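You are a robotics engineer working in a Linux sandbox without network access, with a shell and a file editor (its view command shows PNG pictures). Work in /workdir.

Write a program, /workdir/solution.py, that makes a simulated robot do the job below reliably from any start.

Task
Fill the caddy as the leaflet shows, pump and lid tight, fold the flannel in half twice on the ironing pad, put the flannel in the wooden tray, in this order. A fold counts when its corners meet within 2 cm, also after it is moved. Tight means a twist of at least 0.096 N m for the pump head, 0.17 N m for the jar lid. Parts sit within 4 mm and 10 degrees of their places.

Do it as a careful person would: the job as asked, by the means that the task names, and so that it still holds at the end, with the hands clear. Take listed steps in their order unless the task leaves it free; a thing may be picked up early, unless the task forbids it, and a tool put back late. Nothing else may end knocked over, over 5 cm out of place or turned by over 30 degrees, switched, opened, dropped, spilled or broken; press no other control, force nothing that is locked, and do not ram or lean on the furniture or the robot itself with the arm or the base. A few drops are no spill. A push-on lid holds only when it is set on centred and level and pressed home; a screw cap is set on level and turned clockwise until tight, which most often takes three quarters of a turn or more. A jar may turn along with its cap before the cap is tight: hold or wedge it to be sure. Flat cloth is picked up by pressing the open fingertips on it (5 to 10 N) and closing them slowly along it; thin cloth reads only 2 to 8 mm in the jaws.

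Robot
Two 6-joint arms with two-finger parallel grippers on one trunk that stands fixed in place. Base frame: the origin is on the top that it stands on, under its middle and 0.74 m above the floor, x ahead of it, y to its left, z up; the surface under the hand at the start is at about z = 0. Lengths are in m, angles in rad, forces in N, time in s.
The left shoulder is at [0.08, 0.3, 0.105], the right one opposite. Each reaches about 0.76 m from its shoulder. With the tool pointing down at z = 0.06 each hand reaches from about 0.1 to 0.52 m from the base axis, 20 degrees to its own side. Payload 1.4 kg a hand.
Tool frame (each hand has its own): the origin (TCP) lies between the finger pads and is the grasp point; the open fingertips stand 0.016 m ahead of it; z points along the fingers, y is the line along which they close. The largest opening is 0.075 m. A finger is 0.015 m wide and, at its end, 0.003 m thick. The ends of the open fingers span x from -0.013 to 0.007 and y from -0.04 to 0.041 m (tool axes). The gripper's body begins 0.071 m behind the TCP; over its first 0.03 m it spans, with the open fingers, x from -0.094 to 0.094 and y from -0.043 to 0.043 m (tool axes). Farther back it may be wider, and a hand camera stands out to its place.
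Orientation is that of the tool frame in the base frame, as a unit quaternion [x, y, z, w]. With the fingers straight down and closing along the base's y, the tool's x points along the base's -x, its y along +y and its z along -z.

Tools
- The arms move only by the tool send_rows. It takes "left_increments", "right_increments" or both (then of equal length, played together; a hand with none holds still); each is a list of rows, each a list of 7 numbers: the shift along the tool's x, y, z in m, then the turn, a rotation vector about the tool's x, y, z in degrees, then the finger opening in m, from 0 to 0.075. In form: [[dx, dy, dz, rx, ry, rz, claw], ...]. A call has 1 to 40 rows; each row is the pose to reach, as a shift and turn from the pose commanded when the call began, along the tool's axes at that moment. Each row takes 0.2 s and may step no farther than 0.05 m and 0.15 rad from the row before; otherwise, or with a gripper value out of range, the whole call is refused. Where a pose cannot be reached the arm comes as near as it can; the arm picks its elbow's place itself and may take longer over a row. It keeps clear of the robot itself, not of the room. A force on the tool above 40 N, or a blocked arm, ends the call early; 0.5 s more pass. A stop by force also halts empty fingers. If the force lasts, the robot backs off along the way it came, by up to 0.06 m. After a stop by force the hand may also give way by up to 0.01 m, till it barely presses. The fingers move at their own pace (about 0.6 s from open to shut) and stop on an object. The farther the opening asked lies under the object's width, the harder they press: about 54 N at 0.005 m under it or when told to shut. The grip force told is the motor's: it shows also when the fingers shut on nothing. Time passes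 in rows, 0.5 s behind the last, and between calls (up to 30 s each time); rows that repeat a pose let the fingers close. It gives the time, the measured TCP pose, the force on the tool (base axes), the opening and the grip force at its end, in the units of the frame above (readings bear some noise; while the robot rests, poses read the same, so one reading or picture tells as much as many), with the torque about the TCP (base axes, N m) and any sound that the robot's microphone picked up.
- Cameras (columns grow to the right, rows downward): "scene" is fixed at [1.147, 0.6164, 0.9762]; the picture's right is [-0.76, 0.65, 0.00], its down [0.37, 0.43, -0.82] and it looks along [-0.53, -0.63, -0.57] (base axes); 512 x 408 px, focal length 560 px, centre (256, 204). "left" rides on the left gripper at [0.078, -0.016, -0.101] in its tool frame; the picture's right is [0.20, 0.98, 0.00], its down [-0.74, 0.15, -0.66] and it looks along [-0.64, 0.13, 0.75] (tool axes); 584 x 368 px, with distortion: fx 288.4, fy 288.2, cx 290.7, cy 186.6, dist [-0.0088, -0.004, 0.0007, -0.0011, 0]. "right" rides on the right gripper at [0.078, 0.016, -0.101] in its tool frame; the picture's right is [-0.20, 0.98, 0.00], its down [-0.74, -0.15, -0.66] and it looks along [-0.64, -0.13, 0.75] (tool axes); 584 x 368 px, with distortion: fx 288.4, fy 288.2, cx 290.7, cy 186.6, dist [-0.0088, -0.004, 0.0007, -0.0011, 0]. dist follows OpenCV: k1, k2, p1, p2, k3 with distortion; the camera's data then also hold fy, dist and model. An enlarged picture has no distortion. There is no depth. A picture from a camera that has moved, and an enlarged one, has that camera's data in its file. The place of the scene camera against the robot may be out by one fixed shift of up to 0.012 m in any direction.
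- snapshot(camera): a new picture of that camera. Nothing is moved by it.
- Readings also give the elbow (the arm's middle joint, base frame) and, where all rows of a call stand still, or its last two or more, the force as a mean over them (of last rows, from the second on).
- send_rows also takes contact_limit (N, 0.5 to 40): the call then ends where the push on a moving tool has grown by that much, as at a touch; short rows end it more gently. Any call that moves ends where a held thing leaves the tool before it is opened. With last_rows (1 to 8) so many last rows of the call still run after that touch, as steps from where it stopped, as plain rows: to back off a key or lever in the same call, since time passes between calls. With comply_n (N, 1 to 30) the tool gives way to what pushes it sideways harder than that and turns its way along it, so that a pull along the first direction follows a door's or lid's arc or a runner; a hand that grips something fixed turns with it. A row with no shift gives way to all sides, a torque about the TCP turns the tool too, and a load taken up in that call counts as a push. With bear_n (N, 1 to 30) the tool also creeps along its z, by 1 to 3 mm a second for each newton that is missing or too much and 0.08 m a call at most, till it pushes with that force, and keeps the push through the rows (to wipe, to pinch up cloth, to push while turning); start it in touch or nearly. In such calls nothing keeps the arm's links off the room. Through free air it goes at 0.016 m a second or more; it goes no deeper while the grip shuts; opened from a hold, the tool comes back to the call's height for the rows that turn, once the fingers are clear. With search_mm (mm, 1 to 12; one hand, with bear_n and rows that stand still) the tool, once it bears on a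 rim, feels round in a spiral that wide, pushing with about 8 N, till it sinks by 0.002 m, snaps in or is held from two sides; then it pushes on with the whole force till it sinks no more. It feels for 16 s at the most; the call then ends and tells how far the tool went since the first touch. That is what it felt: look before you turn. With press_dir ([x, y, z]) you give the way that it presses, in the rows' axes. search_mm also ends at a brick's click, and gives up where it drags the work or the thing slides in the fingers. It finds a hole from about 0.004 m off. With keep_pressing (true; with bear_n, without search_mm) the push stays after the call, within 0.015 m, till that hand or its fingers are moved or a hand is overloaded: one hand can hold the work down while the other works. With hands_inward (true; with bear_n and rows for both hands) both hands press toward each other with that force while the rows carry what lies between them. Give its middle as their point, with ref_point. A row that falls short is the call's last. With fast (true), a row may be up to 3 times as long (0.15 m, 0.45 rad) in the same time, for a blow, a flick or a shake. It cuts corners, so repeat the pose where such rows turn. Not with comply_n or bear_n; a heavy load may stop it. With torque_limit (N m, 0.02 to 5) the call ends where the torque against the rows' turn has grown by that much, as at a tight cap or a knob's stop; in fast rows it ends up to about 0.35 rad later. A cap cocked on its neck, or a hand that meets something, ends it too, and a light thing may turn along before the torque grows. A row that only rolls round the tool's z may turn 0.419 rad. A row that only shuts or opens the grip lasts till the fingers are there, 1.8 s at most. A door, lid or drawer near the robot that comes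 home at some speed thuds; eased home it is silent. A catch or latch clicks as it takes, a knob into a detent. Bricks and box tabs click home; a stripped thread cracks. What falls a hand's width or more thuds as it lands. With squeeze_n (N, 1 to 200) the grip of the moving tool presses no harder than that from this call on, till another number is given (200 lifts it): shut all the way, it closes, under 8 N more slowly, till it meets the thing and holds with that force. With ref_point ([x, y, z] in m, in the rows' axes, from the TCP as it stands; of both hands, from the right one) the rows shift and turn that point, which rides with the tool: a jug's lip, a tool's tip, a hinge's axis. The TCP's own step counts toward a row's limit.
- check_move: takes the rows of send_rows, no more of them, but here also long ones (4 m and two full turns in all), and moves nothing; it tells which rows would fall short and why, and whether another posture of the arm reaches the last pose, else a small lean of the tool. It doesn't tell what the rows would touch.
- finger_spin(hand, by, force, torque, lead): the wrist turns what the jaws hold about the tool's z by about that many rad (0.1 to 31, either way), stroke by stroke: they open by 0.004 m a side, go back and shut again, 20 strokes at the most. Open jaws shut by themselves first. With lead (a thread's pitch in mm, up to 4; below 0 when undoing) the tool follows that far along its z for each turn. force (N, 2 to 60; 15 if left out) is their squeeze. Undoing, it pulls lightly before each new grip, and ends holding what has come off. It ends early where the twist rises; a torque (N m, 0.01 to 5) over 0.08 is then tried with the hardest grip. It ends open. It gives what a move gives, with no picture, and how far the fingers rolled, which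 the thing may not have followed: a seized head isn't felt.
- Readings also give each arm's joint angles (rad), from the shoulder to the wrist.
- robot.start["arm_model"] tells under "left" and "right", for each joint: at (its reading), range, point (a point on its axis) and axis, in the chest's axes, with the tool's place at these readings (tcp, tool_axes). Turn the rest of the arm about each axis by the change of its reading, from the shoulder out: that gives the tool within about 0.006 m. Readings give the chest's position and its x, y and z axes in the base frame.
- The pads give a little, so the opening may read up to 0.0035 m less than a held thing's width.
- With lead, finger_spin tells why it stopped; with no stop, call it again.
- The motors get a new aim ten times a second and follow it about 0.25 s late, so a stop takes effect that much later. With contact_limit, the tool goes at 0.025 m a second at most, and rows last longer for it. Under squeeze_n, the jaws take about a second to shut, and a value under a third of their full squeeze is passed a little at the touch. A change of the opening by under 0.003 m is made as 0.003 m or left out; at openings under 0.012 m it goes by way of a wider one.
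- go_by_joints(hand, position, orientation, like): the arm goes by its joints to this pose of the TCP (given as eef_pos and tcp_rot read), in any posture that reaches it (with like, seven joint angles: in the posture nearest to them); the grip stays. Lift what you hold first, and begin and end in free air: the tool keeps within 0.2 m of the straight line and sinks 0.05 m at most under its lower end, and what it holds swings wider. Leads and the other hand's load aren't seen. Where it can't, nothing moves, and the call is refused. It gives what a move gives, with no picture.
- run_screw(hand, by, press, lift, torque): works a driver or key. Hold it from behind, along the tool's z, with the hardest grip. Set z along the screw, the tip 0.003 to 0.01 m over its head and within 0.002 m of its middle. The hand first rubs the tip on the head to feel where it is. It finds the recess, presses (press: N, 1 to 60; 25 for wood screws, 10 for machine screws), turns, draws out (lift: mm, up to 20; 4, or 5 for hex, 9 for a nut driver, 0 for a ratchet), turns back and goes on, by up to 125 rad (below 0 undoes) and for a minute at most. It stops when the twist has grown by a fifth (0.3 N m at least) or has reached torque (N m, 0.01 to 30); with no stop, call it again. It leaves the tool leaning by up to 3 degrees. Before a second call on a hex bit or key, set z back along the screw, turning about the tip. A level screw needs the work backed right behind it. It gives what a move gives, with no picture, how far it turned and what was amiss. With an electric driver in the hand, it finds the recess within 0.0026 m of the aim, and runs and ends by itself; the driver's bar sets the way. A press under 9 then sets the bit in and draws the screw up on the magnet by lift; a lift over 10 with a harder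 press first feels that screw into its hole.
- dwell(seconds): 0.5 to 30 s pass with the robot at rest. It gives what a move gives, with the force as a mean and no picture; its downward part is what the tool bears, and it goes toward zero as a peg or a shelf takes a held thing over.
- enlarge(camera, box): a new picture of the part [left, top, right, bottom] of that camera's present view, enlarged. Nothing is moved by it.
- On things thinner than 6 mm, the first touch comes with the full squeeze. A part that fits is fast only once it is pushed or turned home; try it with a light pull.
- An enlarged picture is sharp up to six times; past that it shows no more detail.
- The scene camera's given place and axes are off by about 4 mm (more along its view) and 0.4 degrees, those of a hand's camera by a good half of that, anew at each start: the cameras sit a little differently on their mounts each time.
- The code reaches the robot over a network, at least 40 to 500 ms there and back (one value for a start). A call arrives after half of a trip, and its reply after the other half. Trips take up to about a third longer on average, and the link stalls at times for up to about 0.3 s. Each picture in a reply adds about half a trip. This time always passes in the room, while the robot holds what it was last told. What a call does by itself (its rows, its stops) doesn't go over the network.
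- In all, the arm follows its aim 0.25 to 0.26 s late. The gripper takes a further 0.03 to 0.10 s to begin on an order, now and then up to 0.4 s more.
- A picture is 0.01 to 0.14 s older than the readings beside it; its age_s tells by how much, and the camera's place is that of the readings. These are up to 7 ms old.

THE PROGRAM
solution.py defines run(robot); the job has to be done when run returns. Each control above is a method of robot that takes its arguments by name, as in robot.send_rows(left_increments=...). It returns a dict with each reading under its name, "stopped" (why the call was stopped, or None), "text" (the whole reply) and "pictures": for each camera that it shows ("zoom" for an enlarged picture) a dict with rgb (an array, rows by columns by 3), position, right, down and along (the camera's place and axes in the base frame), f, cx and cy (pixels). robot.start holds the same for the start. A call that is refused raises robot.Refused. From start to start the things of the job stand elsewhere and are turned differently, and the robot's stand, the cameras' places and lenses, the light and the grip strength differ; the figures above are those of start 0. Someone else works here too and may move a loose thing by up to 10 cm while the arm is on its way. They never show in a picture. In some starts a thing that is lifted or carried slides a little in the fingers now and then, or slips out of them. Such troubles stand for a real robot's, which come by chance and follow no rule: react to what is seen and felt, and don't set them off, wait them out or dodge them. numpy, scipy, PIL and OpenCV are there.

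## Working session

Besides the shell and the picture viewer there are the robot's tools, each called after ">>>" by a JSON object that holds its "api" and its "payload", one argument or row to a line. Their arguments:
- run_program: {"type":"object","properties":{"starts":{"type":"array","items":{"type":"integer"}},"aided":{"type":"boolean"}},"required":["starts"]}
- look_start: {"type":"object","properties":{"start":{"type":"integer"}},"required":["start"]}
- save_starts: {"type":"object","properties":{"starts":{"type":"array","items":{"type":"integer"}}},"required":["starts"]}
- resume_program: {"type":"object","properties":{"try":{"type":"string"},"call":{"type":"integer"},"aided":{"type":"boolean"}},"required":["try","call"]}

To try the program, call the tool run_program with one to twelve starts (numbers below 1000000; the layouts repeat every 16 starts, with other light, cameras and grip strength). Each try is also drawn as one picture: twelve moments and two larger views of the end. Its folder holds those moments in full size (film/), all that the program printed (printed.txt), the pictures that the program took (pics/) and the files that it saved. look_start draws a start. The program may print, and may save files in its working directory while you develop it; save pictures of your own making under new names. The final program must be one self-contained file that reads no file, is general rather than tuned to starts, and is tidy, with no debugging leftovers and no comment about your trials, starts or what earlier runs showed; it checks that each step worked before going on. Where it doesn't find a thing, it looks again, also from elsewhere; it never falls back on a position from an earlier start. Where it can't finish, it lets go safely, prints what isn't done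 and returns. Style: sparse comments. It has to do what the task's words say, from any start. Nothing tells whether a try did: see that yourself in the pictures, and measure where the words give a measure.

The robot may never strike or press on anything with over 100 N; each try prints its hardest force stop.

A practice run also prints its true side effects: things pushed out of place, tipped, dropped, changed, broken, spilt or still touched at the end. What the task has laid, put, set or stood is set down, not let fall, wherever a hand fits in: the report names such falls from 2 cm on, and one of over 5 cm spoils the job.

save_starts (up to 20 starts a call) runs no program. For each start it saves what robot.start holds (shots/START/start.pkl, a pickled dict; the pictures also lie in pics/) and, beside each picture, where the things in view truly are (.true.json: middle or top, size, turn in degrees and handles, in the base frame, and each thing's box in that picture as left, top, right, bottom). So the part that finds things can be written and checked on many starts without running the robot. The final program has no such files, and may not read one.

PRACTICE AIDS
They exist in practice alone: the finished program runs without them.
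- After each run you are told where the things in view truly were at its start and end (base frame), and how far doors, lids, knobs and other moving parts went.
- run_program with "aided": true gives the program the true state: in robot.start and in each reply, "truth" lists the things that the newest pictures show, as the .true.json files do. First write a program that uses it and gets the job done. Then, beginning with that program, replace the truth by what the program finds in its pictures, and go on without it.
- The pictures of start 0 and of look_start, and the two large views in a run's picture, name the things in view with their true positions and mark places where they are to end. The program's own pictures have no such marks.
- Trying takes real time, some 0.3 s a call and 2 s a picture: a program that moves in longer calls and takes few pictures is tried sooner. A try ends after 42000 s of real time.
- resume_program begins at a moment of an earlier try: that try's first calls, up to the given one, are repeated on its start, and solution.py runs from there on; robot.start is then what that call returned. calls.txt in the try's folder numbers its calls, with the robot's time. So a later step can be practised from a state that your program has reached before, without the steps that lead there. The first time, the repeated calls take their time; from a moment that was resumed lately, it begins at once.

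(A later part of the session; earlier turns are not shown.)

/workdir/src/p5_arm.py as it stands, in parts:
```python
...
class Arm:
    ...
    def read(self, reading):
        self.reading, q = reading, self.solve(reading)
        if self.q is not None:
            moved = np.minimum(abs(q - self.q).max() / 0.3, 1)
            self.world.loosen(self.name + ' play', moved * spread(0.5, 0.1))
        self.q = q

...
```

>>> {"api": "run_program", "payload": {
  "starts": [200,201,202,203,204,205,206,207,208,209,210,211]
}}

```text
start 200: the program ran to its end; ended at 1042 s after 659 calls; force stops 0; side effects: none; picture: runs/048_start200/film.png
truly, at the start (base frame, m): dispenser bottle middle [0.334, -0.735, 0.049], turned 72.0 degrees; hand cream jar middle [0.324, -0.549, 0.021], turned 89.0 degrees; tealight holder middle [0.42, -0.645, 0.017], turned 90.0 degrees; red tealight middle [0.389, -0.557, 0.008], turned 92.0 degrees; amber glass shade middle [0.503, -0.478, 0.028], turned 102.0 degrees; soap dish middle [0.5, -0.672, 0.008], turned -174.0 degrees; slatted soap rest middle [0.368, -0.467, 0.008], turned 83.0 degrees; honey soap middle [0.499, -0.572, 0.011], turned 177.0 degrees; pump head middle [0.338, -0.639, 0.051], turned 97.0 degrees; jar lid middle [0.447, -0.761, 0.007], turned 76.0 degrees; flannel middle [0.331, -0.259, 0.025], its own corners [[0.482, -0.399, 0.026], [0.472, -0.118, 0.027], [0.188, -0.123, 0.025], [0.198, -0.405, 0.025]], 100% lying open; ironing pad top [0.332, -0.26, 0.022], turned 90.0 degrees; wooden tray top [0.367, 0.056, 0.005], turned 73.0 degrees; bamboo caddy middle [0.23, -0.615, 0.009], turned 90.0 degrees; caddy leaflet middle [0.011, -0.67, 0.133], turned 95.0 degrees; pump block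 middle [0.332, -0.639, 0.027], turned 97.0 degrees
truly, at the end (base frame, m): dispenser bottle middle [0.228, -0.715, 0.055], turned 52.0 degrees; hand cream jar middle [0.228, -0.649, 0.027], turned 43.0 degrees; tealight holder middle [0.228, -0.58, 0.023], turned 8.0 degrees; red tealight middle [0.227, -0.58, 0.04], turned 91.0 degrees; amber glass shade middle [0.227, -0.58, 0.06], turned 95.0 degrees; soap dish middle [0.228, -0.51, 0.014], turned -90.0 degrees; slatted soap rest middle [0.227, -0.51, 0.025], turned 90.0 degrees; honey soap middle [0.227, -0.51, 0.044], turned 90.0 degrees; pump head middle [0.234, -0.715, 0.088], turned 89.0 degrees; jar lid middle [0.228, -0.649, 0.045], turned -152.0 degrees; flannel middle [0.392, 0.079, 0.021], its own corners [[0.359, 0.161, 0.023], [0.364, 0.16, 0.017], [0.358, 0.161, 0.008], [0.358, 0.149, 0.028]], 26% lying open; ironing pad top [0.332, -0.26, 0.022], turned 90.0 degrees; wooden tray top [0.367, 0.056, 0.005], turned 73.0 degrees; ironing pad middle [0.332, -0.26, 0.011], turned 90.0 degrees; wooden tray middle [0.367, 0.056, 0.015], turned 73.0 degrees; bamboo caddy middle [0.229, -0.612, 0.009], turned 90.0 degrees

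start 201: the program ran to its end; ended at 1253 s after 678 calls; force stops 0; side effects: none; picture: runs/048_start201/film.png
truly, at the start (base frame, m): dispenser bottle middle [0.281, -0.802, 0.049], turned 83.0 degrees; hand cream jar middle [0.271, -0.609, 0.021], turned 88.0 degrees; tealight holder middle [0.365, -0.698, 0.017], turned 89.0 degrees; red tealight middle [0.369, -0.622, 0.008], turned 78.0 degrees; amber glass shade middle [0.383, -0.537, 0.028], turned 81.0 degrees; soap dish middle [0.45, -0.766, 0.008], turned 173.0 degrees; slatted soap rest middle [0.281, -0.537, 0.008], turned 84.0 degrees; honey soap middle [0.441, -0.649, 0.011], turned 157.0 degrees; pump head middle [0.292, -0.682, 0.051], turned 92.0 degrees; jar lid middle [0.369, -0.805, 0.007], turned 70.0 degrees; flannel middle [0.312, -0.304, 0.025], its own corners [[0.474, -0.432, 0.026], [0.442, -0.153, 0.027], [0.159, -0.181, 0.025], [0.191, -0.46, 0.025]], 100% lying open; ironing pad top [0.313, -0.305, 0.022], turned 94.0 degrees; wooden tray top [0.19, 0.039, 0.005], turned 94.0 degrees; bamboo caddy middle [0.18, -0.665, 0.009], turned 90.0 degrees; caddy leaflet middle [-0.083, -0.624, 0.133], turned 91.0 degrees; pump block middle [0.285, -0.682, 0.027], turned 92.0 degrees
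truly, at the end (base frame, m): dispenser bottle middle [0.179, -0.761, 0.055], turned 60.0 degrees; hand cream jar middle [0.178, -0.695, 0.027], turned -153.0 degrees; tealight holder middle [0.178, -0.629, 0.023], turned 15.0 degrees; red tealight middle [0.177, -0.628, 0.04], turned 70.0 degrees; amber glass shade middle [0.177, -0.628, 0.06], turned 73.0 degrees; soap dish middle [0.177, -0.558, 0.014], turned -90.0 degrees; slatted soap rest middle [0.177, -0.558, 0.025], turned 90.0 degrees; honey soap middle [0.176, -0.555, 0.044], turned 91.0 degrees; pump head middle [0.185, -0.761, 0.088], turned 90.0 degrees; jar lid middle [0.178, -0.695, 0.045], turned 104.0 degrees; flannel middle [0.2, 0.072, 0.018], its own corners [[0.138, 0.136, 0.024], [0.136, 0.136, 0.019], [0.129, 0.134, 0.008], [0.134, 0.124, 0.03]], 27% lying open; ironing pad top [0.313, -0.305, 0.022], turned 94.0 degrees; wooden tray top [0.189, 0.041, 0.005], turned 94.0 degrees; ironing pad middle [0.313, -0.305, 0.011], turned 94.0 degrees; wooden tray middle [0.189, 0.041, 0.015], turned 94.0 degrees; bamboo caddy middle [0.179, -0.66, 0.009], turned 90.0 degrees

start 202: the program ran to its end; ended at 925 s after 652 calls; force stops 0; side effects: none; picture: runs/048_start202/film.png
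truly, at the start (base frame, m): dispenser bottle middle [0.279, -0.804, 0.049], turned 103.0 degrees; hand cream jar middle [0.3, -0.628, 0.021], turned 100.0 degrees; tealight holder middle [0.37, -0.695, 0.017], turned 90.0 degrees; red tealight middle [0.432, -0.601, 0.008], turned 97.0 degrees; amber glass shade middle [0.373, -0.519, 0.028], turned 116.0 degrees; soap dish middle [0.449, -0.786, 0.008], turned -176.0 degrees; slatted soap rest middle [0.285, -0.504, 0.008], turned 93.0 degrees; honey soap middle [0.456, -0.527, 0.011], turned -179.0 degrees; pump head middle [0.29, -0.717, 0.051], turned 106.0 degrees; jar lid middle [0.376, -0.803, 0.007], turned 87.0 degrees; flannel middle [0.322, -0.287, 0.025], its own corners [[0.473, -0.428, 0.026], [0.463, -0.147, 0.027], [0.179, -0.151, 0.025], [0.189, -0.433, 0.025]], 100% lying open; ironing pad top [0.323, -0.288, 0.022], turned 90.0 degrees; wooden tray top [0.339, 0.036, 0.005], turned 94.0 degrees; bamboo caddy middle [0.18, -0.665, 0.009], turned 90.0 degrees; caddy leaflet middle [-0.031, -0.724, 0.133], turned 90.0 degrees; pump block middle [0.284, -0.718, 0.027], turned 106.0 degrees
truly, at the end (base frame, m): dispenser bottle middle [0.174, -0.751, 0.055], turned 56.0 degrees; hand cream jar middle [0.173, -0.683, 0.027], turned -10.0 degrees; tealight holder middle [0.175, -0.618, 0.023], turned 58.0 degrees; amber glass shade middle [0.175, -0.616, 0.06], turned 146.0 degrees; soap dish middle [0.176, -0.547, 0.014], turned -91.0 degrees; slatted soap rest middle [0.176, -0.546, 0.025], turned 89.0 degrees; honey soap middle [0.175, -0.543, 0.044], turned 89.0 degrees; pump head middle [0.181, -0.751, 0.088], turned 89.0 degrees; jar lid middle [0.173, -0.683, 0.045], turned 153.0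 degrees; flannel middle [0.338, 0.065, 0.023], its own corners [[0.272, 0.125, 0.017], [0.269, 0.105, 0.015], [0.264, 0.096, 0.008], [0.275, 0.117, 0.026]], 26% lying open; ironing pad top [0.323, -0.289, 0.022], turned 90.0 degrees; wooden tray top [0.339, 0.041, 0.005], turned 93.0 degrees; ironing pad middle [0.323, -0.289, 0.011], turned 90.0 degrees; wooden tray middle [0.339, 0.041, 0.015], turned 93.0 degrees; bamboo caddy middle [0.175, -0.649, 0.009], turned 89.0 degrees; pump block middle [0.284, -0.718, 0.027], turned 106.0 degrees

start 203: the program ran to its end; ended at 945 s after 641 calls; force stops 0; side effects: none; picture: runs/048_start203/film.png
truly, at the start (base frame, m): dispenser bottle middle [0.325, -0.72, 0.049], turned 103.0 degrees; hand cream jar middle [0.332, -0.559, 0.021], turned 92.0 degrees; tealight holder middle [0.42, -0.645, 0.017], turned 90.0 degrees; red tealight middle [0.42, -0.585, 0.008], turned 90.0 degrees; amber glass shade middle [0.428, -0.519, 0.028], turned 86.0 degrees; soap dish middle [0.499, -0.674, 0.008], turned 168.0 degrees; slatted soap rest middle [0.342, -0.484, 0.008], turned 73.0 degrees; honey soap middle [0.509, -0.532, 0.011], turned 176.0 degrees; pump head middle [0.33, -0.64, 0.051], turned 94.0 degrees; jar lid middle [0.413, -0.727, 0.007], turned 91.0 degrees; flannel middle [0.331, -0.239, 0.025], its own corners [[0.479, -0.384, 0.026], [0.476, -0.102, 0.027], [0.192, -0.101, 0.025], [0.195, -0.382, 0.025]], 100% lying open; ironing pad top [0.332, -0.241, 0.022], turned 88.0 degrees; wooden tray top [0.266, 0.085, 0.005], turned 79.0 degrees; bamboo caddy middle [0.23, -0.615, 0.009], turned 90.0 degrees; caddy leaflet middle [0.048, -0.641, 0.133], turned 92.0 degrees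; pump block middle [0.324, -0.641, 0.027], turned 94.0 degrees
truly, at the end (base frame, m): dispenser bottle middle [0.232, -0.721, 0.055], turned 121.0 degrees; hand cream jar middle [0.232, -0.654, 0.027], turned -53.0 degrees; tealight holder middle [0.23, -0.587, 0.023], turned 105.0 degrees; red tealight middle [0.229, -0.587, 0.04], turned -97.0 degrees; amber glass shade middle [0.23, -0.587, 0.06], turned 131.0 degrees; soap dish middle [0.229, -0.516, 0.014], turned -90.0 degrees; slatted soap rest middle [0.229, -0.515, 0.025], turned 90.0 degrees; honey soap middle [0.229, -0.515, 0.044], turned 89.0 degrees; pump head middle [0.239, -0.721, 0.088], turned 90.0 degrees; jar lid middle [0.232, -0.654, 0.045], turned 145.0 degrees; flannel middle [0.277, 0.113, 0.02], its own corners [[0.236, 0.192, 0.024], [0.223, 0.194, 0.016], [0.229, 0.189, 0.008], [0.239, 0.186, 0.029]], 27% lying open; ironing pad top [0.332, -0.241, 0.022], turned 88.0 degrees; wooden tray top [0.266, 0.085, 0.005], turned 79.0 degrees; ironing pad middle [0.332, -0.241, 0.011], turned 88.0 degrees; wooden tray middle [0.266, 0.085, 0.015], turned 79.0 degrees; bamboo caddy middle [0.231, -0.618, 0.009], turned 90.0 degrees

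start 204: the program ran to its end; ended at 1029 s after 657 calls; force stops 0; side effects: none; picture: runs/048_start204/film.png
truly, at the start (base frame, m): dispenser bottle middle [0.296, -0.75, 0.049], turned 95.0 degrees; hand cream jar middle [0.277, -0.589, 0.021], turned 87.0 degrees; tealight holder middle [0.37, -0.695, 0.017], turned 90.0 degrees; red tealight middle [0.465, -0.555, 0.008], turned 90.0 degrees; amber glass shade middle [0.394, -0.552, 0.028], turned 97.0 degrees; soap dish middle [0.447, -0.75, 0.008], turned -168.0 degrees; slatted soap rest middle [0.285, -0.522, 0.008], turned 90.0 degrees; honey soap middle [0.45, -0.641, 0.011], turned 178.0 degrees; pump head middle [0.285, -0.668, 0.051], turned 82.0 degrees; jar lid middle [0.341, -0.822, 0.007], turned 100.0 degrees; flannel middle [0.309, -0.305, 0.025], its own corners [[0.464, -0.442, 0.026], [0.446, -0.161, 0.027], [0.163, -0.174, 0.025], [0.181, -0.455, 0.025]], 100% lying open; ironing pad top [0.31, -0.306, 0.022], turned 91.0 degrees; wooden tray top [0.226, 0.045, 0.005], turned 119.0 degrees; caddy leaflet middle [-0.034, -0.693, 0.133], turned 90.0 degrees; bamboo caddy middle [0.18, -0.665, 0.009], turned 90.0 degrees; pump block middle [0.279, -0.667, 0.027], turned 82.0 degrees
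truly, at the end (base frame, m): dispenser bottle middle [0.178, -0.763, 0.055], turned 92.0 degrees; hand cream jar middle [0.181, -0.697, 0.027], turned -35.0 degrees; tealight holder middle [0.179, -0.631, 0.023], turned 29.0 degrees; amber glass shade middle [0.178, -0.631, 0.06], turned 134.0 degrees; soap dish middle [0.18, -0.56, 0.014], turned -90.0 degrees; slatted soap rest middle [0.18, -0.56, 0.025], turned 90.0 degrees; honey soap middle [0.18, -0.56, 0.044], turned 90.0 degrees; pump head middle [0.185, -0.763, 0.088], turned 91.0 degrees; jar lid middle [0.181, -0.697, 0.045], turned 178.0 degrees; flannel middle [0.213, 0.076, 0.019], its own corners [[0.12, 0.098, 0.024], [0.129, 0.099, 0.017], [0.119, 0.096, 0.008], [0.125, 0.086, 0.029]], 27% lying open; ironing pad top [0.31, -0.306, 0.022], turned 91.0 degrees; wooden tray top [0.225, 0.047, 0.005], turned 119.0 degrees; ironing pad middle [0.31, -0.306, 0.011], turned 91.0 degrees; wooden tray middle [0.225, 0.047, 0.015], turned 119.0 degrees; pump block middle [0.279, -0.667, 0.027], turned 82.0 degrees; bamboo caddy middle [0.179, -0.663, 0.009], turned 90.0 degrees

start 205: the program ran to its end; ended at 1055 s after 663 calls; force stops 0; side effects: none; picture: runs/048_start205/film.png
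truly, at the start (base frame, m): dispenser bottle middle [0.327, -0.731, 0.049], turned 75.0 degrees; hand cream jar middle [0.342, -0.544, 0.021], turned 77.0 degrees; tealight holder middle [0.42, -0.644, 0.017], turned 90.0 degrees; red tealight middle [0.459, -0.579, 0.008], turned 81.0 degrees; amber glass shade middle [0.416, -0.506, 0.028], turned 93.0 degrees; soap dish middle [0.513, -0.672, 0.008], turned 180.0 degrees; slatted soap rest middle [0.335, -0.472, 0.008], turned 90.0 degrees; honey soap middle [0.494, -0.478, 0.011], turned 160.0 degrees; pump head middle [0.348, -0.644, 0.051], turned 77.0 degrees; jar lid middle [0.429, -0.731, 0.007], turned 112.0 degrees; flannel middle [0.327, -0.246, 0.025], its own corners [[0.476, -0.388, 0.026], [0.469, -0.107, 0.027], [0.186, -0.109, 0.025], [0.193, -0.39, 0.025]], 100% lying open; ironing pad top [0.328, -0.247, 0.022], turned 89.0 degrees; wooden tray top [0.328, 0.091, 0.005], turned 60.0 degrees; bamboo caddy middle [0.23, -0.615, 0.009], turned 90.0 degrees; caddy leaflet middle [0.05, -0.693, 0.133], turned 94.0 degrees; pump block middle [0.342, -0.643, 0.027], turned 77.0 degrees
truly, at the end (base frame, m): dispenser bottle middle [0.228, -0.715, 0.055], turned 32.0 degrees; hand cream jar middle [0.228, -0.649, 0.027], turned -58.0 degrees; tealight holder middle [0.228, -0.581, 0.023], turned 8.0 degrees; amber glass shade middle [0.227, -0.58, 0.06], turned 70.0 degrees; soap dish middle [0.228, -0.51, 0.014], turned -90.0 degrees; slatted soap rest middle [0.228, -0.509, 0.025], turned 90.0 degrees; honey soap middle [0.227, -0.51, 0.044], turned 90.0 degrees; pump head middle [0.234, -0.714, 0.088], turned 91.0 degrees; jar lid middle [0.228, -0.649, 0.045], turned 34.0 degrees; flannel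 middle [0.355, 0.111, 0.019], its own corners [[0.335, 0.201, 0.021], [0.338, 0.199, 0.015], [0.326, 0.195, 0.008], [0.342, 0.195, 0.035]], 27% lying open; ironing pad top [0.328, -0.247, 0.022], turned 89.0 degrees; wooden tray top [0.328, 0.091, 0.005], turned 60.0 degrees; ironing pad middle [0.328, -0.247, 0.011], turned 89.0 degrees; wooden tray middle [0.328, 0.091, 0.015], turned 60.0 degrees; bamboo caddy middle [0.23, -0.613, 0.009], turned 90.0 degrees; pump block middle [0.342, -0.642, 0.027], turned 77.0 degrees

start 206: the program ran to its end; ended at 1204 s after 633 calls; force stops 0; side effects: none; picture: runs/048_start206/film.png
truly, at the start (base frame, m): dispenser bottle middle [0.34, -0.752, 0.049], turned 106.0 degrees; hand cream jar middle [0.338, -0.577, 0.021], turned 111.0 degrees; tealight holder middle [0.423, -0.645, 0.017], turned 91.0 degrees; red tealight middle [0.419, -0.579, 0.008], turned 81.0 degrees; amber glass shade middle [0.466, -0.486, 0.028], turned 71.0 degrees; soap dish middle [0.498, -0.698, 0.008], turned 174.0 degrees; slatted soap rest middle [0.347, -0.487, 0.008], turned 115.0 degrees; honey soap middle [0.495, -0.581, 0.011], turned -172.0 degrees; pump head middle [0.347, -0.679, 0.051], turned 88.0 degrees; jar lid middle [0.422, -0.748, 0.007], turned 93.0 degrees; flannel middle [0.329, -0.242, 0.025], its own corners [[0.487, -0.376, 0.026], [0.465, -0.096, 0.027], [0.181, -0.113, 0.025], [0.203, -0.394, 0.025]], 100% lying open; ironing pad top [0.331, -0.243, 0.022], turned 92.0 degrees; wooden tray top [0.28, 0.1, 0.005], turned 70.0 degrees; bamboo caddy middle [0.23, -0.615, 0.009], turned 90.0 degrees; pump block middle [0.34, -0.679, 0.027], turned 88.0 degrees; caddy leaflet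 middle [-0.006, -0.641, 0.133], turned 83.0 degrees
truly, at the end (base frame, m): dispenser bottle middle [0.218, -0.692, 0.055], turned 77.0 degrees; hand cream jar middle [0.222, -0.623, 0.027], turned -36.0 degrees; tealight holder middle [0.222, -0.558, 0.023], turned -54.0 degrees; red tealight middle [0.222, -0.557, 0.04], turned -93.0 degrees; amber glass shade middle [0.222, -0.556, 0.06], turned 32.0 degrees; soap dish middle [0.226, -0.486, 0.014], turned -92.0 degrees; slatted soap rest middle [0.226, -0.486, 0.025], turned 89.0 degrees; honey soap middle [0.226, -0.486, 0.044], turned -91.0 degrees; pump head middle [0.225, -0.692, 0.088], turned 89.0 degrees; jar lid middle [0.222, -0.623, 0.045], turned 158.0 degrees; flannel middle [0.3, 0.13, 0.018], its own corners [[0.255, 0.214, 0.023], [0.261, 0.212, 0.017], [0.255, 0.21, 0.008], [0.26, 0.204, 0.033]], 26% lying open; ironing pad top [0.331, -0.243, 0.022], turned 92.0 degrees; wooden tray top [0.28, 0.1, 0.005], turned 70.0 degrees; ironing pad middle [0.331, -0.243, 0.011], turned 92.0 degrees; wooden tray middle [0.28, 0.1, 0.015], turned 70.0 degrees; bamboo caddy middle [0.222, -0.589, 0.009], turned 88.0 degrees

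start 207: the program ran to its end; ended at 1196 s after 682 calls; force stops 0; side effects: none; picture: runs/048_start207/film.png
truly, at the start (base frame, m): dispenser bottle middle [0.281, -0.749, 0.049], turned 91.0 degrees; hand cream jar middle [0.273, -0.589, 0.021], turned 89.0 degrees; tealight holder middle [0.364, -0.697, 0.017], turned 86.0 degrees; red tealight middle [0.387, -0.636, 0.008], turned 89.0 degrees; amber glass shade middle [0.378, -0.568, 0.028], turned 98.0 degrees; soap dish middle [0.459, -0.74, 0.008], turned 177.0 degrees; slatted soap rest middle [0.284, -0.525, 0.008], turned 90.0 degrees; honey soap middle [0.449, -0.634, 0.011], turned -171.0 degrees; pump head middle [0.29, -0.666, 0.051], turned 91.0 degrees; jar lid middle [0.372, -0.81, 0.007], turned 58.0 degrees; flannel middle [0.299, -0.311, 0.025], its own corners [[0.455, -0.446, 0.026], [0.435, -0.166, 0.027], [0.152, -0.18, 0.025], [0.171, -0.461, 0.025]], 100% lying open; ironing pad top [0.3, -0.312, 0.022], turned 92.0 degrees; wooden tray top [0.211, 0.019, 0.005], turned 111.0 degrees; caddy leaflet middle [0.008, -0.746, 0.133], turned 91.0 degrees; bamboo caddy middle [0.18, -0.665, 0.009], turned 90.0 degrees; pump block middle [0.283, -0.666, 0.027], turned 91.0 degrees
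truly, at the end (base frame, m): dispenser bottle middle [0.177, -0.762, 0.055], turned 119.0 degrees; hand cream jar middle [0.18, -0.695, 0.027], turned -31.0 degrees; tealight holder middle [0.179, -0.629, 0.023], turned 71.0 degrees; red tealight middle [0.178, -0.628, 0.04], turned 88.0 degrees; amber glass shade middle [0.178, -0.628, 0.06], turned 127.0 degrees; soap dish middle [0.18, -0.56, 0.014], turned -91.0 degrees; slatted soap rest middle [0.181, -0.559, 0.025], turned 89.0 degrees; honey soap middle [0.181, -0.56, 0.044], turned -92.0 degrees; pump head middle [0.184, -0.763, 0.088], turned 89.0 degrees; jar lid middle [0.18, -0.695, 0.045], turned 76.0 degrees; flannel middle [0.198, 0.051, 0.02], its own corners [[0.125, 0.092, 0.029], [0.13, 0.094, 0.024], [0.123, 0.091, 0.008], [0.124, 0.087, 0.032]], 25% lying open; ironing pad top [0.3, -0.312, 0.022], turned 92.0 degrees; wooden tray top [0.21, 0.02, 0.005], turned 111.0 degrees; ironing pad middle [0.3, -0.312, 0.011], turned 92.0 degrees; wooden tray middle [0.21, 0.02, 0.015], turned 111.0 degrees; pump block middle [0.283, -0.664, 0.027], turned 91.0 degrees

start 208: the program ran to its end; ended at 958 s after 643 calls; force stops 0; side effects: none; picture: runs/048_start208/film.png
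truly, at the start (base frame, m): dispenser bottle middle [0.331, -0.718, 0.049], turned 115.0 degrees; hand cream jar middle [0.336, -0.536, 0.021], turned 95.0 degrees; tealight holder middle [0.423, -0.653, 0.017], turned 89.0 degrees; red tealight middle [0.422, -0.572, 0.008], turned 62.0 degrees; amber glass shade middle [0.423, -0.491, 0.028], turned 89.0 degrees; soap dish middle [0.496, -0.669, 0.008], turned -173.0 degrees; slatted soap rest middle [0.335, -0.472, 0.008], turned 90.0 degrees; honey soap middle [0.495, -0.511, 0.011], turned 171.0 degrees; pump head middle [0.351, -0.62, 0.051], turned 95.0 degrees; jar lid middle [0.415, -0.771, 0.007], turned 91.0 degrees; flannel middle [0.324, -0.249, 0.025], its own corners [[0.48, -0.384, 0.026], [0.459, -0.103, 0.027], [0.176, -0.119, 0.025], [0.197, -0.4, 0.025]], 100% lying open; ironing pad top [0.325, -0.25, 0.022], turned 92.0 degrees; bamboo caddy middle [0.23, -0.615, 0.009], turned 90.0 degrees; caddy leaflet middle [0.059, -0.654, 0.133], turned 90.0 degrees; pump block middle [0.344, -0.621, 0.027], turned 95.0 degrees; wooden tray middle [0.231, 0.061, 0.015], turned 82.0 degrees
truly, at the end (base frame, m): dispenser bottle middle [0.232, -0.71, 0.055], turned 126.0 degrees; hand cream jar middle [0.232, -0.643, 0.027], turned -120.0 degrees; tealight holder middle [0.23, -0.577, 0.023], turned 6.0 degrees; amber glass shade middle [0.229, -0.576, 0.06], turned 143.0 degrees; soap dish middle [0.228, -0.506, 0.014], turned -89.0 degrees; slatted soap rest middle [0.229, -0.507, 0.025], turned 91.0 degrees; honey soap middle [0.228, -0.506, 0.044], turned 90.0 degrees; pump head middle [0.238, -0.711, 0.088], turned 88.0 degrees; jar lid middle [0.232, -0.643, 0.045], turned 40.0 degrees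; flannel middle [0.248, 0.089, 0.02], its own corners [[0.206, 0.166, 0.026], [0.208, 0.166, 0.019], [0.206, 0.165, 0.008], [0.204, 0.156, 0.031]], 26% lying open; ironing pad top [0.325, -0.25, 0.022], turned 92.0 degrees; wooden tray top [0.232, 0.062, 0.005], turned 82.0 degrees; ironing pad middle [0.325, -0.25, 0.011], turned 92.0 degrees; wooden tray middle [0.232, 0.062, 0.015], turned 82.0 degrees; bamboo caddy middle [0.231, -0.608, 0.009], turned 91.0 degrees; pump block middle [0.344, -0.62, 0.027], turned 95.0 degrees

start 209: the program ran to its end; ended at 1264 s after 712 calls; force stops 0; side effects: none; picture: runs/048_start209/film.png
truly, at the start (base frame, m): dispenser bottle middle [0.283, -0.778, 0.049], turned 113.0 degrees; hand cream jar middle [0.275, -0.604, 0.021], turned 82.0 degrees; tealight holder middle [0.37, -0.695, 0.017], turned 90.0 degrees; red tealight middle [0.434, -0.636, 0.008], turned 73.0 degrees; amber glass shade middle [0.367, -0.556, 0.028], turned 75.0 degrees; soap dish middle [0.455, -0.785, 0.008], turned 179.0 degrees; slatted soap rest middle [0.285, -0.522, 0.008], turned 90.0 degrees; honey soap middle [0.448, -0.557, 0.011], turned -158.0 degrees; pump head middle [0.301, -0.697, 0.051], turned 98.0 degrees; jar lid middle [0.382, -0.774, 0.007], turned 91.0 degrees; flannel middle [0.297, -0.3, 0.025], its own corners [[0.462, -0.425, 0.026], [0.424, -0.146, 0.027], [0.142, -0.18, 0.025], [0.181, -0.459, 0.025]], 100% lying open; ironing pad top [0.299, -0.301, 0.022], turned 95.0 degrees; wooden tray top [0.23, 0.028, 0.005], turned 89.0 degrees; bamboo caddy middle [0.18, -0.665, 0.009], turned 90.0 degrees; caddy leaflet middle [-0.06, -0.607, 0.133], turned 81.0 degrees; pump block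 middle [0.295, -0.698, 0.027], turned 98.0 degrees
truly, at the end (base frame, m): dispenser bottle middle [0.233, -0.871, 0.055], turned 106.0 degrees; hand cream jar middle [0.233, -0.802, 0.027], turned -27.0 degrees; tealight holder middle [0.23, -0.736, 0.023], turned 23.0 degrees; red tealight middle [0.229, -0.737, 0.04], turned 133.0 degrees; amber glass shade middle [0.229, -0.736, 0.06], turned 130.0 degrees; soap dish middle [0.229, -0.668, 0.014], turned -90.0 degrees; slatted soap rest middle [0.229, -0.667, 0.025], turned 90.0 degrees; honey soap middle [0.228, -0.666, 0.044], turned -89.0 degrees; pump head middle [0.239, -0.871, 0.088], turned 92.0 degrees; jar lid middle [0.233, -0.802, 0.045], turned -68.0 degrees; flannel middle [0.247, 0.07, 0.02], its own corners [[0.18, 0.141, 0.024], [0.181, 0.131, 0.017], [0.18, 0.13, 0.008], [0.175, 0.127, 0.03]], 28% lying open; ironing pad top [0.299, -0.302, 0.022], turned 95.0 degrees; wooden tray top [0.229, 0.043, 0.005], turned 88.0 degrees; ironing pad middle [0.299, -0.302, 0.011], turned 95.0 degrees; wooden tray middle [0.229, 0.043, 0.015], turned 88.0 degrees; caddy leaflet middle [-0.06, -0.607, 0.133], turned 81.0 degrees

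start 210: the program ran to its end; ended at 1036 s after 694 calls; force stops 0; side effects: none; picture: runs/048_start210/film.png
truly, at the start (base frame, m): dispenser bottle middle [0.325, -0.729, 0.049], turned 102.0 degrees; hand cream jar middle [0.349, -0.558, 0.021], turned 85.0 degrees; tealight holder middle [0.42, -0.645, 0.017], turned 90.0 degrees; red tealight middle [0.42, -0.585, 0.008], turned 90.0 degrees; amber glass shade middle [0.433, -0.519, 0.028], turned 72.0 degrees; soap dish middle [0.504, -0.678, 0.008], turned 171.0 degrees; slatted soap rest middle [0.344, -0.487, 0.008], turned 85.0 degrees; honey soap middle [0.51, -0.549, 0.011], turned -178.0 degrees; pump head middle [0.345, -0.637, 0.051], turned 105.0 degrees; jar lid middle [0.416, -0.758, 0.007], turned 69.0 degrees; flannel middle [0.319, -0.263, 0.025], its own corners [[0.473, -0.4, 0.026], [0.458, -0.119, 0.027], [0.174, -0.13, 0.025], [0.19, -0.411, 0.025]], 100% lying open; ironing pad top [0.321, -0.264, 0.022], turned 91.0 degrees; wooden tray top [0.23, 0.053, 0.005], turned 79.0 degrees; bamboo caddy middle [0.23, -0.615, 0.009], turned 90.0 degrees; pump block middle [0.339, -0.638, 0.027], turned 105.0 degrees; caddy leaflet middle [-0.012, -0.643, 0.133], turned 91.0 degrees
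truly, at the end (base frame, m): dispenser bottle middle [0.229, -0.714, 0.055], turned 91.0 degrees; hand cream jar middle [0.228, -0.647, 0.027], turned 92.0 degrees; tealight holder middle [0.227, -0.581, 0.023], turned 61.0 degrees; red tealight middle [0.226, -0.58, 0.04], turned -89.0 degrees; amber glass shade middle [0.226, -0.58, 0.06], turned 67.0 degrees; soap dish middle [0.228, -0.511, 0.014], turned -90.0 degrees; slatted soap rest middle [0.227, -0.511, 0.025], turned 90.0 degrees; honey soap middle [0.516, -0.496, 0.011], turned -175.0 degrees; pump head middle [0.235, -0.714, 0.088], turned 86.0 degrees; jar lid middle [0.228, -0.647, 0.045], turned 148.0 degrees; flannel middle [0.248, 0.08, 0.02], its own corners [[0.209, 0.158, 0.023], [0.213, 0.158, 0.017], [0.204, 0.155, 0.008], [0.216, 0.156, 0.029]], 26% lying open; ironing pad top [0.321, -0.263, 0.022], turned 91.0 degrees; wooden tray top [0.23, 0.053, 0.005], turned 79.0 degrees; ironing pad middle [0.321, -0.263, 0.011], turned 91.0 degrees; wooden tray middle [0.23, 0.053, 0.015], turned 79.0 degrees; bamboo caddy middle [0.228, -0.612, 0.009], turned 90.0 degrees
Not done: the soap (the soap does not stay in its place).

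start 211: the program ran to its end; ended at 933 s after 622 calls; force stops 0; side effects: none; picture: runs/048_start211/film.png
truly, at the start (base frame, m): dispenser bottle middle [0.351, -0.719, 0.049], turned 86.0 degrees; hand cream jar middle [0.326, -0.539, 0.021], turned 94.0 degrees; tealight holder middle [0.42, -0.645, 0.017], turned 90.0 degrees; red tealight middle [0.42, -0.585, 0.008], turned 90.0 degrees; amber glass shade middle [0.429, -0.517, 0.028], turned 86.0 degrees; soap dish middle [0.497, -0.669, 0.008], turned 178.0 degrees; slatted soap rest middle [0.345, -0.467, 0.008], turned 88.0 degrees; honey soap middle [0.505, -0.552, 0.011], turned 168.0 degrees; pump head middle [0.342, -0.618, 0.051], turned 81.0 degrees; jar lid middle [0.448, -0.753, 0.007], turned 89.0 degrees; flannel middle [0.293, -0.262, 0.025], its own corners [[0.444, -0.402, 0.026], [0.434, -0.121, 0.027], [0.15, -0.127, 0.025], [0.16, -0.408, 0.025]], 100% lying open; ironing pad top [0.294, -0.263, 0.022], turned 90.0 degrees; wooden tray top [0.255, 0.064, 0.005], turned 81.0 degrees; bamboo caddy middle [0.23, -0.615, 0.009], turned 90.0 degrees; pump block middle [0.336, -0.617, 0.027], turned 81.0 degrees; caddy leaflet middle [-0.015, -0.64, 0.133], turned 81.0 degrees
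truly, at the end (base frame, m): dispenser bottle middle [0.227, -0.714, 0.055], turned 30.0 degrees; hand cream jar middle [0.23, -0.647, 0.027], turned -80.0 degrees; tealight holder middle [0.227, -0.581, 0.023], turned 53.0 degrees; red tealight middle [0.228, -0.58, 0.04], turned 128.0 degrees; amber glass shade middle [0.226, -0.58, 0.06], turned 55.0 degrees; soap dish middle [0.227, -0.51, 0.014], turned -90.0 degrees; slatted soap rest middle [0.227, -0.509, 0.025], turned 90.0 degrees; honey soap middle [0.226, -0.506, 0.044], turned 90.0 degrees; pump head middle [0.234, -0.714, 0.088], turned 90.0 degrees; jar lid middle [0.23, -0.647, 0.045], turned 101.0 degrees; flannel middle [0.268, 0.1, 0.021], its own corners [[0.202, 0.169, 0.014], [0.226, 0.167, 0.014], [0.203, 0.168, 0.008], [0.201, 0.162, 0.025]], 27% lying open; ironing pad top [0.294, -0.263, 0.022], turned 90.0 degrees; wooden tray top [0.255, 0.064, 0.005], turned 81.0 degrees; ironing pad middle [0.294, -0.263, 0.011], turned 90.0 degrees; wooden tray middle [0.255, 0.064, 0.015], turned 81.0 degrees; bamboo caddy middle [0.229, -0.612, 0.009], turned 90.0 degrees
```

```bash
cd /workdir; cmp solution.py dev/tidy_048.py && echo same; ls runs | tail -13; ls runs/048_start210 runs/048_start210/film; tail -3 runs/048_start210/calls.txt; cat runs/048_start*/printed.txt
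```

```text
same
047_start167
048_start200
048_start201
048_start202
048_start203
048_start204
048_start205
048_start206
048_start207
048_start208
048_start209
048_start210
048_start211
runs/048_start210:
calls.txt
film
film.png
pics
printed.txt
solution.py

runs/048_start210/film:
00_0s.png
01_36s.png
02_75s.png
03_125s.png
04_191s.png
05_280s.png
06_360s.png
07_513s.png
08_709s.png
09_877s.png
10_975s.png
11_1036s.png
692 1034.7 s snapshot
693 1035.3 s enlarge
694 1035.5 s enlarge
Not done: the soap (the soap does not stay in its place).
```

```bash
cd /workdir; ls -la --time-style=+%T runs/048_start2*/printed.txt | awk '{print $6,$7}' | tr '\n' ' '; ls -la --time-style=+%T runs/048_start200/solution.py; grep -n 'def ' src/p7_job.py | tr '\n' ' ' | cut -c1-1500; sed -n '/def install/,/^    def [a-z_]*(/p' src/p7_job.py; ls runs/048_start210/pics | grep png | wc -l; awk '{print $1,$2,$4}' runs/048_start210/calls.txt | sed -n '470,600p' | awk '{printf "%s:%d%s ",$1,$2,substr($3,1,2)}'
```

```text
07:31:17 runs/048_start200/printed.txt 07:32:18 runs/048_start201/printed.txt 07:32:19 runs/048_start202/printed.txt 07:32:09 runs/048_start203/printed.txt 07:32:18 runs/048_start204/printed.txt 07:31:21 runs/048_start205/printed.txt 07:31:22 runs/048_start206/printed.txt 07:31:22 runs/048_start207/printed.txt 07:31:21 runs/048_start208/printed.txt 07:31:20 runs/048_start209/printed.txt 08:15:59 runs/048_start210/printed.txt 07:32:08 runs/048_start211/printed.txt -rw-r--r-- 1 agent agent 112838 07:31:17 runs/048_start200/solution.py
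12:def grip_on(height, yaw, pitch): 17:def lift_of(name): 24:    def __init__(self, world, eyes, arm): 27:    def views(self, focus=None): 31:    def look(self, focus=None, touched=None): 34:    def vantages(self): 42:    def survey(self): 54:    def find_missing(self): 70:    def best_grip(self, name, poses, pitch, side, spare, lift): 79:    def best_of(self, name, tools, pitch, side, width, lift): 96:    def taking(self, name, poses, pitch, side): 99:    def leaving(self, name, poses, pitch, side): 102:    def seat(self, name): 106:    def plan(self, name): 128:    def spot(self, name, first, seconds): 145:    def grasp(self, name, grip): 150:        def tools(*away): 153:        def high(): 184:    def holding(self, T): 188:    def bring(self, part, target): 192:        def over(height): 215:    def lower(self, part, target): 219:        def height(): 222:        def pivoted(): 225:        def press(T, forces, lag=0): 244:    def tipped(self, part, target, ways, leans): 249:        def poses(turns): 258:    def stir(self, part, target, lean): 266:    def release(self, grip, T, base): 273:    def withdraw(self, name): 278:    def twist(self, angle, push): 293:    def ease_off(self, point, pushes): 303:    def screw(self, name, angle, grip): 322:    def point_nozzle(self): 324:        def askew(): 334:    def take_cap(self, name): 345:    def leave_cap(self, name, grip, share): 355:    def sweep(self, name, pitches, gripped=False, give=0): 372:    def facing(self, name, plac
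    def install(self, name):
        """Takes a part to its place, by way of a free spot where the grip has to be changed."""
        world, arm, reason = self.world, self.arm, 'the %s does not stay in its place' % name
        origin = upright(world[name])
        for _ in range(8):
            try:
                take, spot = self.plan(name)
                if not self.grasp(name, take):
                    continue
                if name == 'pump' or world[name][2, 3] < 3 * MM:
                    origin = shift(place_of(world[name]) * [1, 1, name == 'pump']) @ turn(Z, yaw_of(world[name]))
                arm.glide(raised(arm.pose, lift_of(name)), 15 * MM)
                if spot is not None:
                    self.set_down(name, take, spot)
                    self.look(spot)
                elif self.put_in(name, take):
                    return
            except Trouble as error:
                reason = str(error)
                if isinstance(error, Slip):
                    self.find_lost(name)
                elif name in CAPS and world.parent[name] == PARTS[name].base:
                    break
                elif arm.held:
                    self.set_down(name, take, origin)
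                self.look()
        raise Trouble(reason)


def nozzle_gap(tools):
    """How far fingers that hold the pump's collar, at these poses in its frame, keep off its nozzle."""
    P = carry(inv(tools), np.linspace(12, 28, 5)[:, None] * MM * X + 35.5 * MM * Z) / MM
    P[..., 1] = abs(P[..., 1]) - 15.3
    return np.min([convex(piece)(P) for piece in FINGER], axis=(0, 2)) * MM - 3 * MM


315
470:723sn 471:727se 472:727en 473:727sn 474:730se 475:732se 476:733se 477:735se 478:736se 479:738se 480:738en 481:738sn 482:741se 483:741en 484:741sn 485:743se 486:743en 487:744sn 488:746se 489:748se 490:750se 491:752se 492:753se 493:754se 494:755en 495:755sn 496:757se 497:757en 498:758sn 499:760se 500:760en 501:760sn 502:763se 503:765se 504:767se 505:768se 506:769se 507:771se 508:771en 509:771sn 510:774se 511:774en 512:774sn 513:777se 514:777en 515:777sn 516:779se 517:781se 518:783se 519:785se 520:786se 521:788se 522:788en 523:788sn 524:791se 525:791en 526:791sn 527:793se 528:793en 529:794sn 530:796se 531:798se 532:800se 533:802se 534:803se 535:804se 536:805en 537:805sn 538:807se 539:808en 540:808sn 541:810se 542:810en 543:810sn 544:813se 545:815se 546:817se 547:818se 548:819se 549:821se 550:821en 551:821sn 552:827se 553:827en 554:827sn 555:837se 556:837en 557:837sn 558:839se 559:839en 560:839sn 561:841se 562:843se 563:844se 564:847se 565:847en 566:847sn 567:853se 568:853en 569:853sn 570:856se 571:856se 572:858se 573:858en 574:859sn 575:861se 576:863se 577:865se 578:865en 579:865sn 580:867se 581:869se 582:869en 583:869sn 584:872se 585:876se 586:876sn 587:876sn 588:877en 589:877en 590:880se 591:880sn 592:880en 593:883se 594:884sn 595:884en 596:889se 597:889sn 598:890en 599:895se 600:895sn 
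```

```bash
cd /workdir; for d in runs/048_start2*; do ls -la --time-style=+%T $d/film.png | awk '{printf "%s ",$6}'; done; echo; sed -n '106,183p' src/p7_job.py; sed -n '/def put_in/,/def install/p' src/p7_job.py | head -60
cat > /tmp/m.py <<'EOF'
import sys,glob,cv2,numpy as np
def picfiles(folder):
    calls=[int(l.split()[0]) for l in open(folder+'/calls.txt') if l.split()[-1] in('enlarge','snapshot')]
    files=sorted([f for f in glob.glob(folder+'/pics/*.png') if '/000_' not in f],key=lambda f:int(f.split('/')[-1].split('_')[0]))
    return dict(zip(calls[::-1],files[::-1]))
def mont(folder,calls,cols,size=(390,270),out='/tmp/a.jpg'):
    P=picfiles(folder);ims=[]
    for c in calls:
        if c in P:
            im=cv2.resize(cv2.imread(P[c]),size,interpolation=cv2.INTER_AREA);cv2.putText(im,'%s %d'%(folder[-3:],c),(3,14),0,.5,(0,0,255),1);ims.append(im)
    while len(ims)%cols: ims.append(0*ims[0])
    S=np.vstack([np.hstack(ims[i:i+cols]) for i in range(0,len(ims),cols)]);cv2.imwrite(out,S);return S
EOF
python -c "
exec(open('/tmp/m.py').read())
mont('runs/048_start210',[457,458,459,460,461,462,463,464,465,466,467,468,469,470,472,473,480,481,484,487,495,496,501,509,512,523,537,551][-16:],4)"
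```

```text
00:00:00 00:00:00 00:00:00 00:00:00 00:00:00 00:00:00 00:00:00 00:00:00 00:00:00 00:00:00 00:00:00 00:00:00 
    def plan(self, name):
        """The grip to take a part with, and the spot to set it down on first if no grip gets it home."""
        kinds = [(pitch, side) for side in range(len(PARTS[name].widths)) for pitch in PITCHES]
        takes = [self.taking(name, upright(self.world[name]), *kind) for kind in kinds]
        leaves = [self.leaving(name, self.seat(name), *kind) for kind in kinds]
        take, leave = max(zip(takes, leaves), key=lambda pair: sum(np.sort([grip.merit for grip in pair]) * (1, 0.2)))
        direct = min(take.merit, leave.merit)
        if direct < 4 * MM:
            for skew in (0, 10 * DEG, 18 * DEG):
                if skew and SHAPES[name].period == np.pi:
                    turned = upright(self.world[name]) @ turn(Z, np.array([-skew, skew]))
                    takes += [self.best_grip(name, turned, *kind, 9 * MM, 15 * MM) for kind in kinds]
                first = max(takes, key=lambda grip: grip.merit)
                if first.merit > 6 * MM:
                    break
            merit, spot = self.spot(name, first, [grip for grip in leaves if grip.merit > max(direct + MM, 0)])
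            if min(merit, first.merit) > max(direct + MM, 0):
                return first, spot
        if direct < 0:
            raise Trouble('there is no room to handle the ' + name)
        return take, None

    def spot(self, name, first, seconds):
        """A free spot among the parts where one grip can be changed for another."""
        spots = shift(RANDOM.uniform((0.08, -0.17, 0), (0.26, 0.17, 0), (2500, 3))) @ upright(self.world['caddy'])
        spots = spots @ turn(Z, RANDOM.uniform(0, np.pi, len(spots)))
        footprint = SHAPES[name].skin[::4] * [1, 1, 0] + 15 * MM * Z
        spots = spots[self.world.distance(carry(spots, footprint), {name: 1}).min(1) > 9 * MM]
        best = -1, None
        for second in seconds:
            yaws = np.pi * np.arange(2) + (1 - second.side) * np.pi / 2
            tools = raised(spots[:, None] @ grip_on(PARTS[name].grip, yaws, second.pitch), APPROACH)
            for T in spots[self.arm.joints(tools)[1].max(1) > 0.05][:30]:
                merit = second.merit + 3 * MM
                for grip in (second, first):
                    merit = min(merit, self.taking(name, T, grip.pitch, grip.side).merit) if merit > best[0] else merit
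                best = (merit, T) if merit > best[0] else best
        return best

    def grasp(self, name, grip):
        """Closes the fingers on the part, unless it turns out to stand elsewhere."""
        world, arm, part = self.world, self.arm, PARTS[name]
        hold = inv(upright(world[name])) @ grip.tool

        def tools(*away):
            return shift(np.outer(away, grip.way) * MM) @ upright(world[name]) @ hold

        def high():
            return (arm.tip - tips(tools(0)[0])) @ grip.way

        arm.claw = grip.width
        arm.go(shift(APPROACH * grip.way) @ grip.tool)
        if self.look():
            return False
        stroke = arm.stroke(tools(13)[0], grip.way)
        if not self.look(world[name]):
            for away in (1, 0, 0, 0):
                stroke(tools(away)[0])
                if abs(high()) < 2 * MM:
                    break
            if abs(high()) < 3 * MM:
                arm.jaws(0, part.squeeze)
        if not part.widths[grip.side] * MM - 5 * MM < arm.width < grip.width - 7 * MM:
            absent = arm.width < 5 * MM and not world.parent[name]
            arm.jaws(grip.width)
            self.withdraw(name)
            if name not in self.look() and absent:
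                world.forget(name)
                self.find_missing()
            return False
        held = inv(arm.pose) @ world[name]
        skew = wrap(np.arctan2(held[1, 1], held[1, 0]), np.pi / 2) * (SHAPES[name].period == np.pi)
        held = held @ turn(Z, 0.7 * skew)
        held[1, 3] -= carry(held, part.grip * MM * Z[None])[0, 1]
        world.set(name, held, spread(1, (1, 1, 1 + abs(skew) / DEG / 2)), arm.name)
        arm.held = name
        return True

    def put_in(self, name, take):
        """Puts the held part in its place; tells whether it is seen to sit there."""
        part = PARTS[name]
        angle, leave = self.sweep(name, [take.pitch], True) if name in CAPS else (0, None)
        leave = leave or self.leaving(name, self.seat(name), take.pitch, take.side)
        target = self.facing(name, lambda: self.seat(name), leave)
        try:
            self.bring(part, target)
        except Trouble:
            if name == 'pump' and norm(place_of(inv(target()) @ self.world[name])) < 40 * MM:
                self.release(leave, self.world[name], part.base)
            raise
        if name in CAPS:
            self.screw(name, angle, leave)
            if name == 'pump':
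                self.point_nozzle()
        else:
            self.release(leave, target(), part.base)
            self.look(target(), name)
        off = inv(target()) @ self.world[name]
        if name not in CAPS and max(norm(place_of(off)), off[2, 3] + 0.03 * tilt_of(off)) > 3.3 * MM:
            return False
        level = shift(place_of(off) * [1, 1, name in CAPS]) @ turn(Z, yaw_of(off))
        self.world.put(name, target() @ level, spread((0.7, 0.7, 0.15), (0.2, 0.2, 2)), part.base)
        return True

    def find_lost(self, name):
        """Looks for a part that has left the hand, in its place if it was near that, else on the table."""
        world, arm = self.world, self.arm
        arm.held, seat = None, self.seat(name)
        near = norm(place_of(world[name]) - place_of(seat)) < 30 * MM
        world.put(name, shift(place_of(seat)) @ turn(Z, yaw_of(world[name])), spread(2, 3), PARTS[name].base)
        arm.jaws(min(PARTS[name].widths[0] * MM + 8 * MM, OPEN))
        move({arm: [raised(arm.pose, 0.05)]})
        arm.jaws(OPEN)
        views = self.views(seat)
        self.eyes.look(views)
        if not near or self.eyes.agreement(views, [name])[0] < 0.55:
            world.forget(name)
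            self.find_missing()

    def give_up(self):
        """Lowers a part that is still in the hand till it stands on something, and lets it go."""
        arm, name = self.arm, self.arm.held
        if name:
            arm.held, T = None, self.world[name]
            heights = np.linspace(0, -T[2, 3], 4 + int(T[2, 3] / (8 * MM)))
            arm.drive(arm.joints(raised(arm.pose, heights))[0], True)
            self.world.put(name, self.world[name], spread(3, 5))
            arm.jaws(min(arm.width + 8 * MM, OPEN))
            self.withdraw(name)

    def install(self, name):
```

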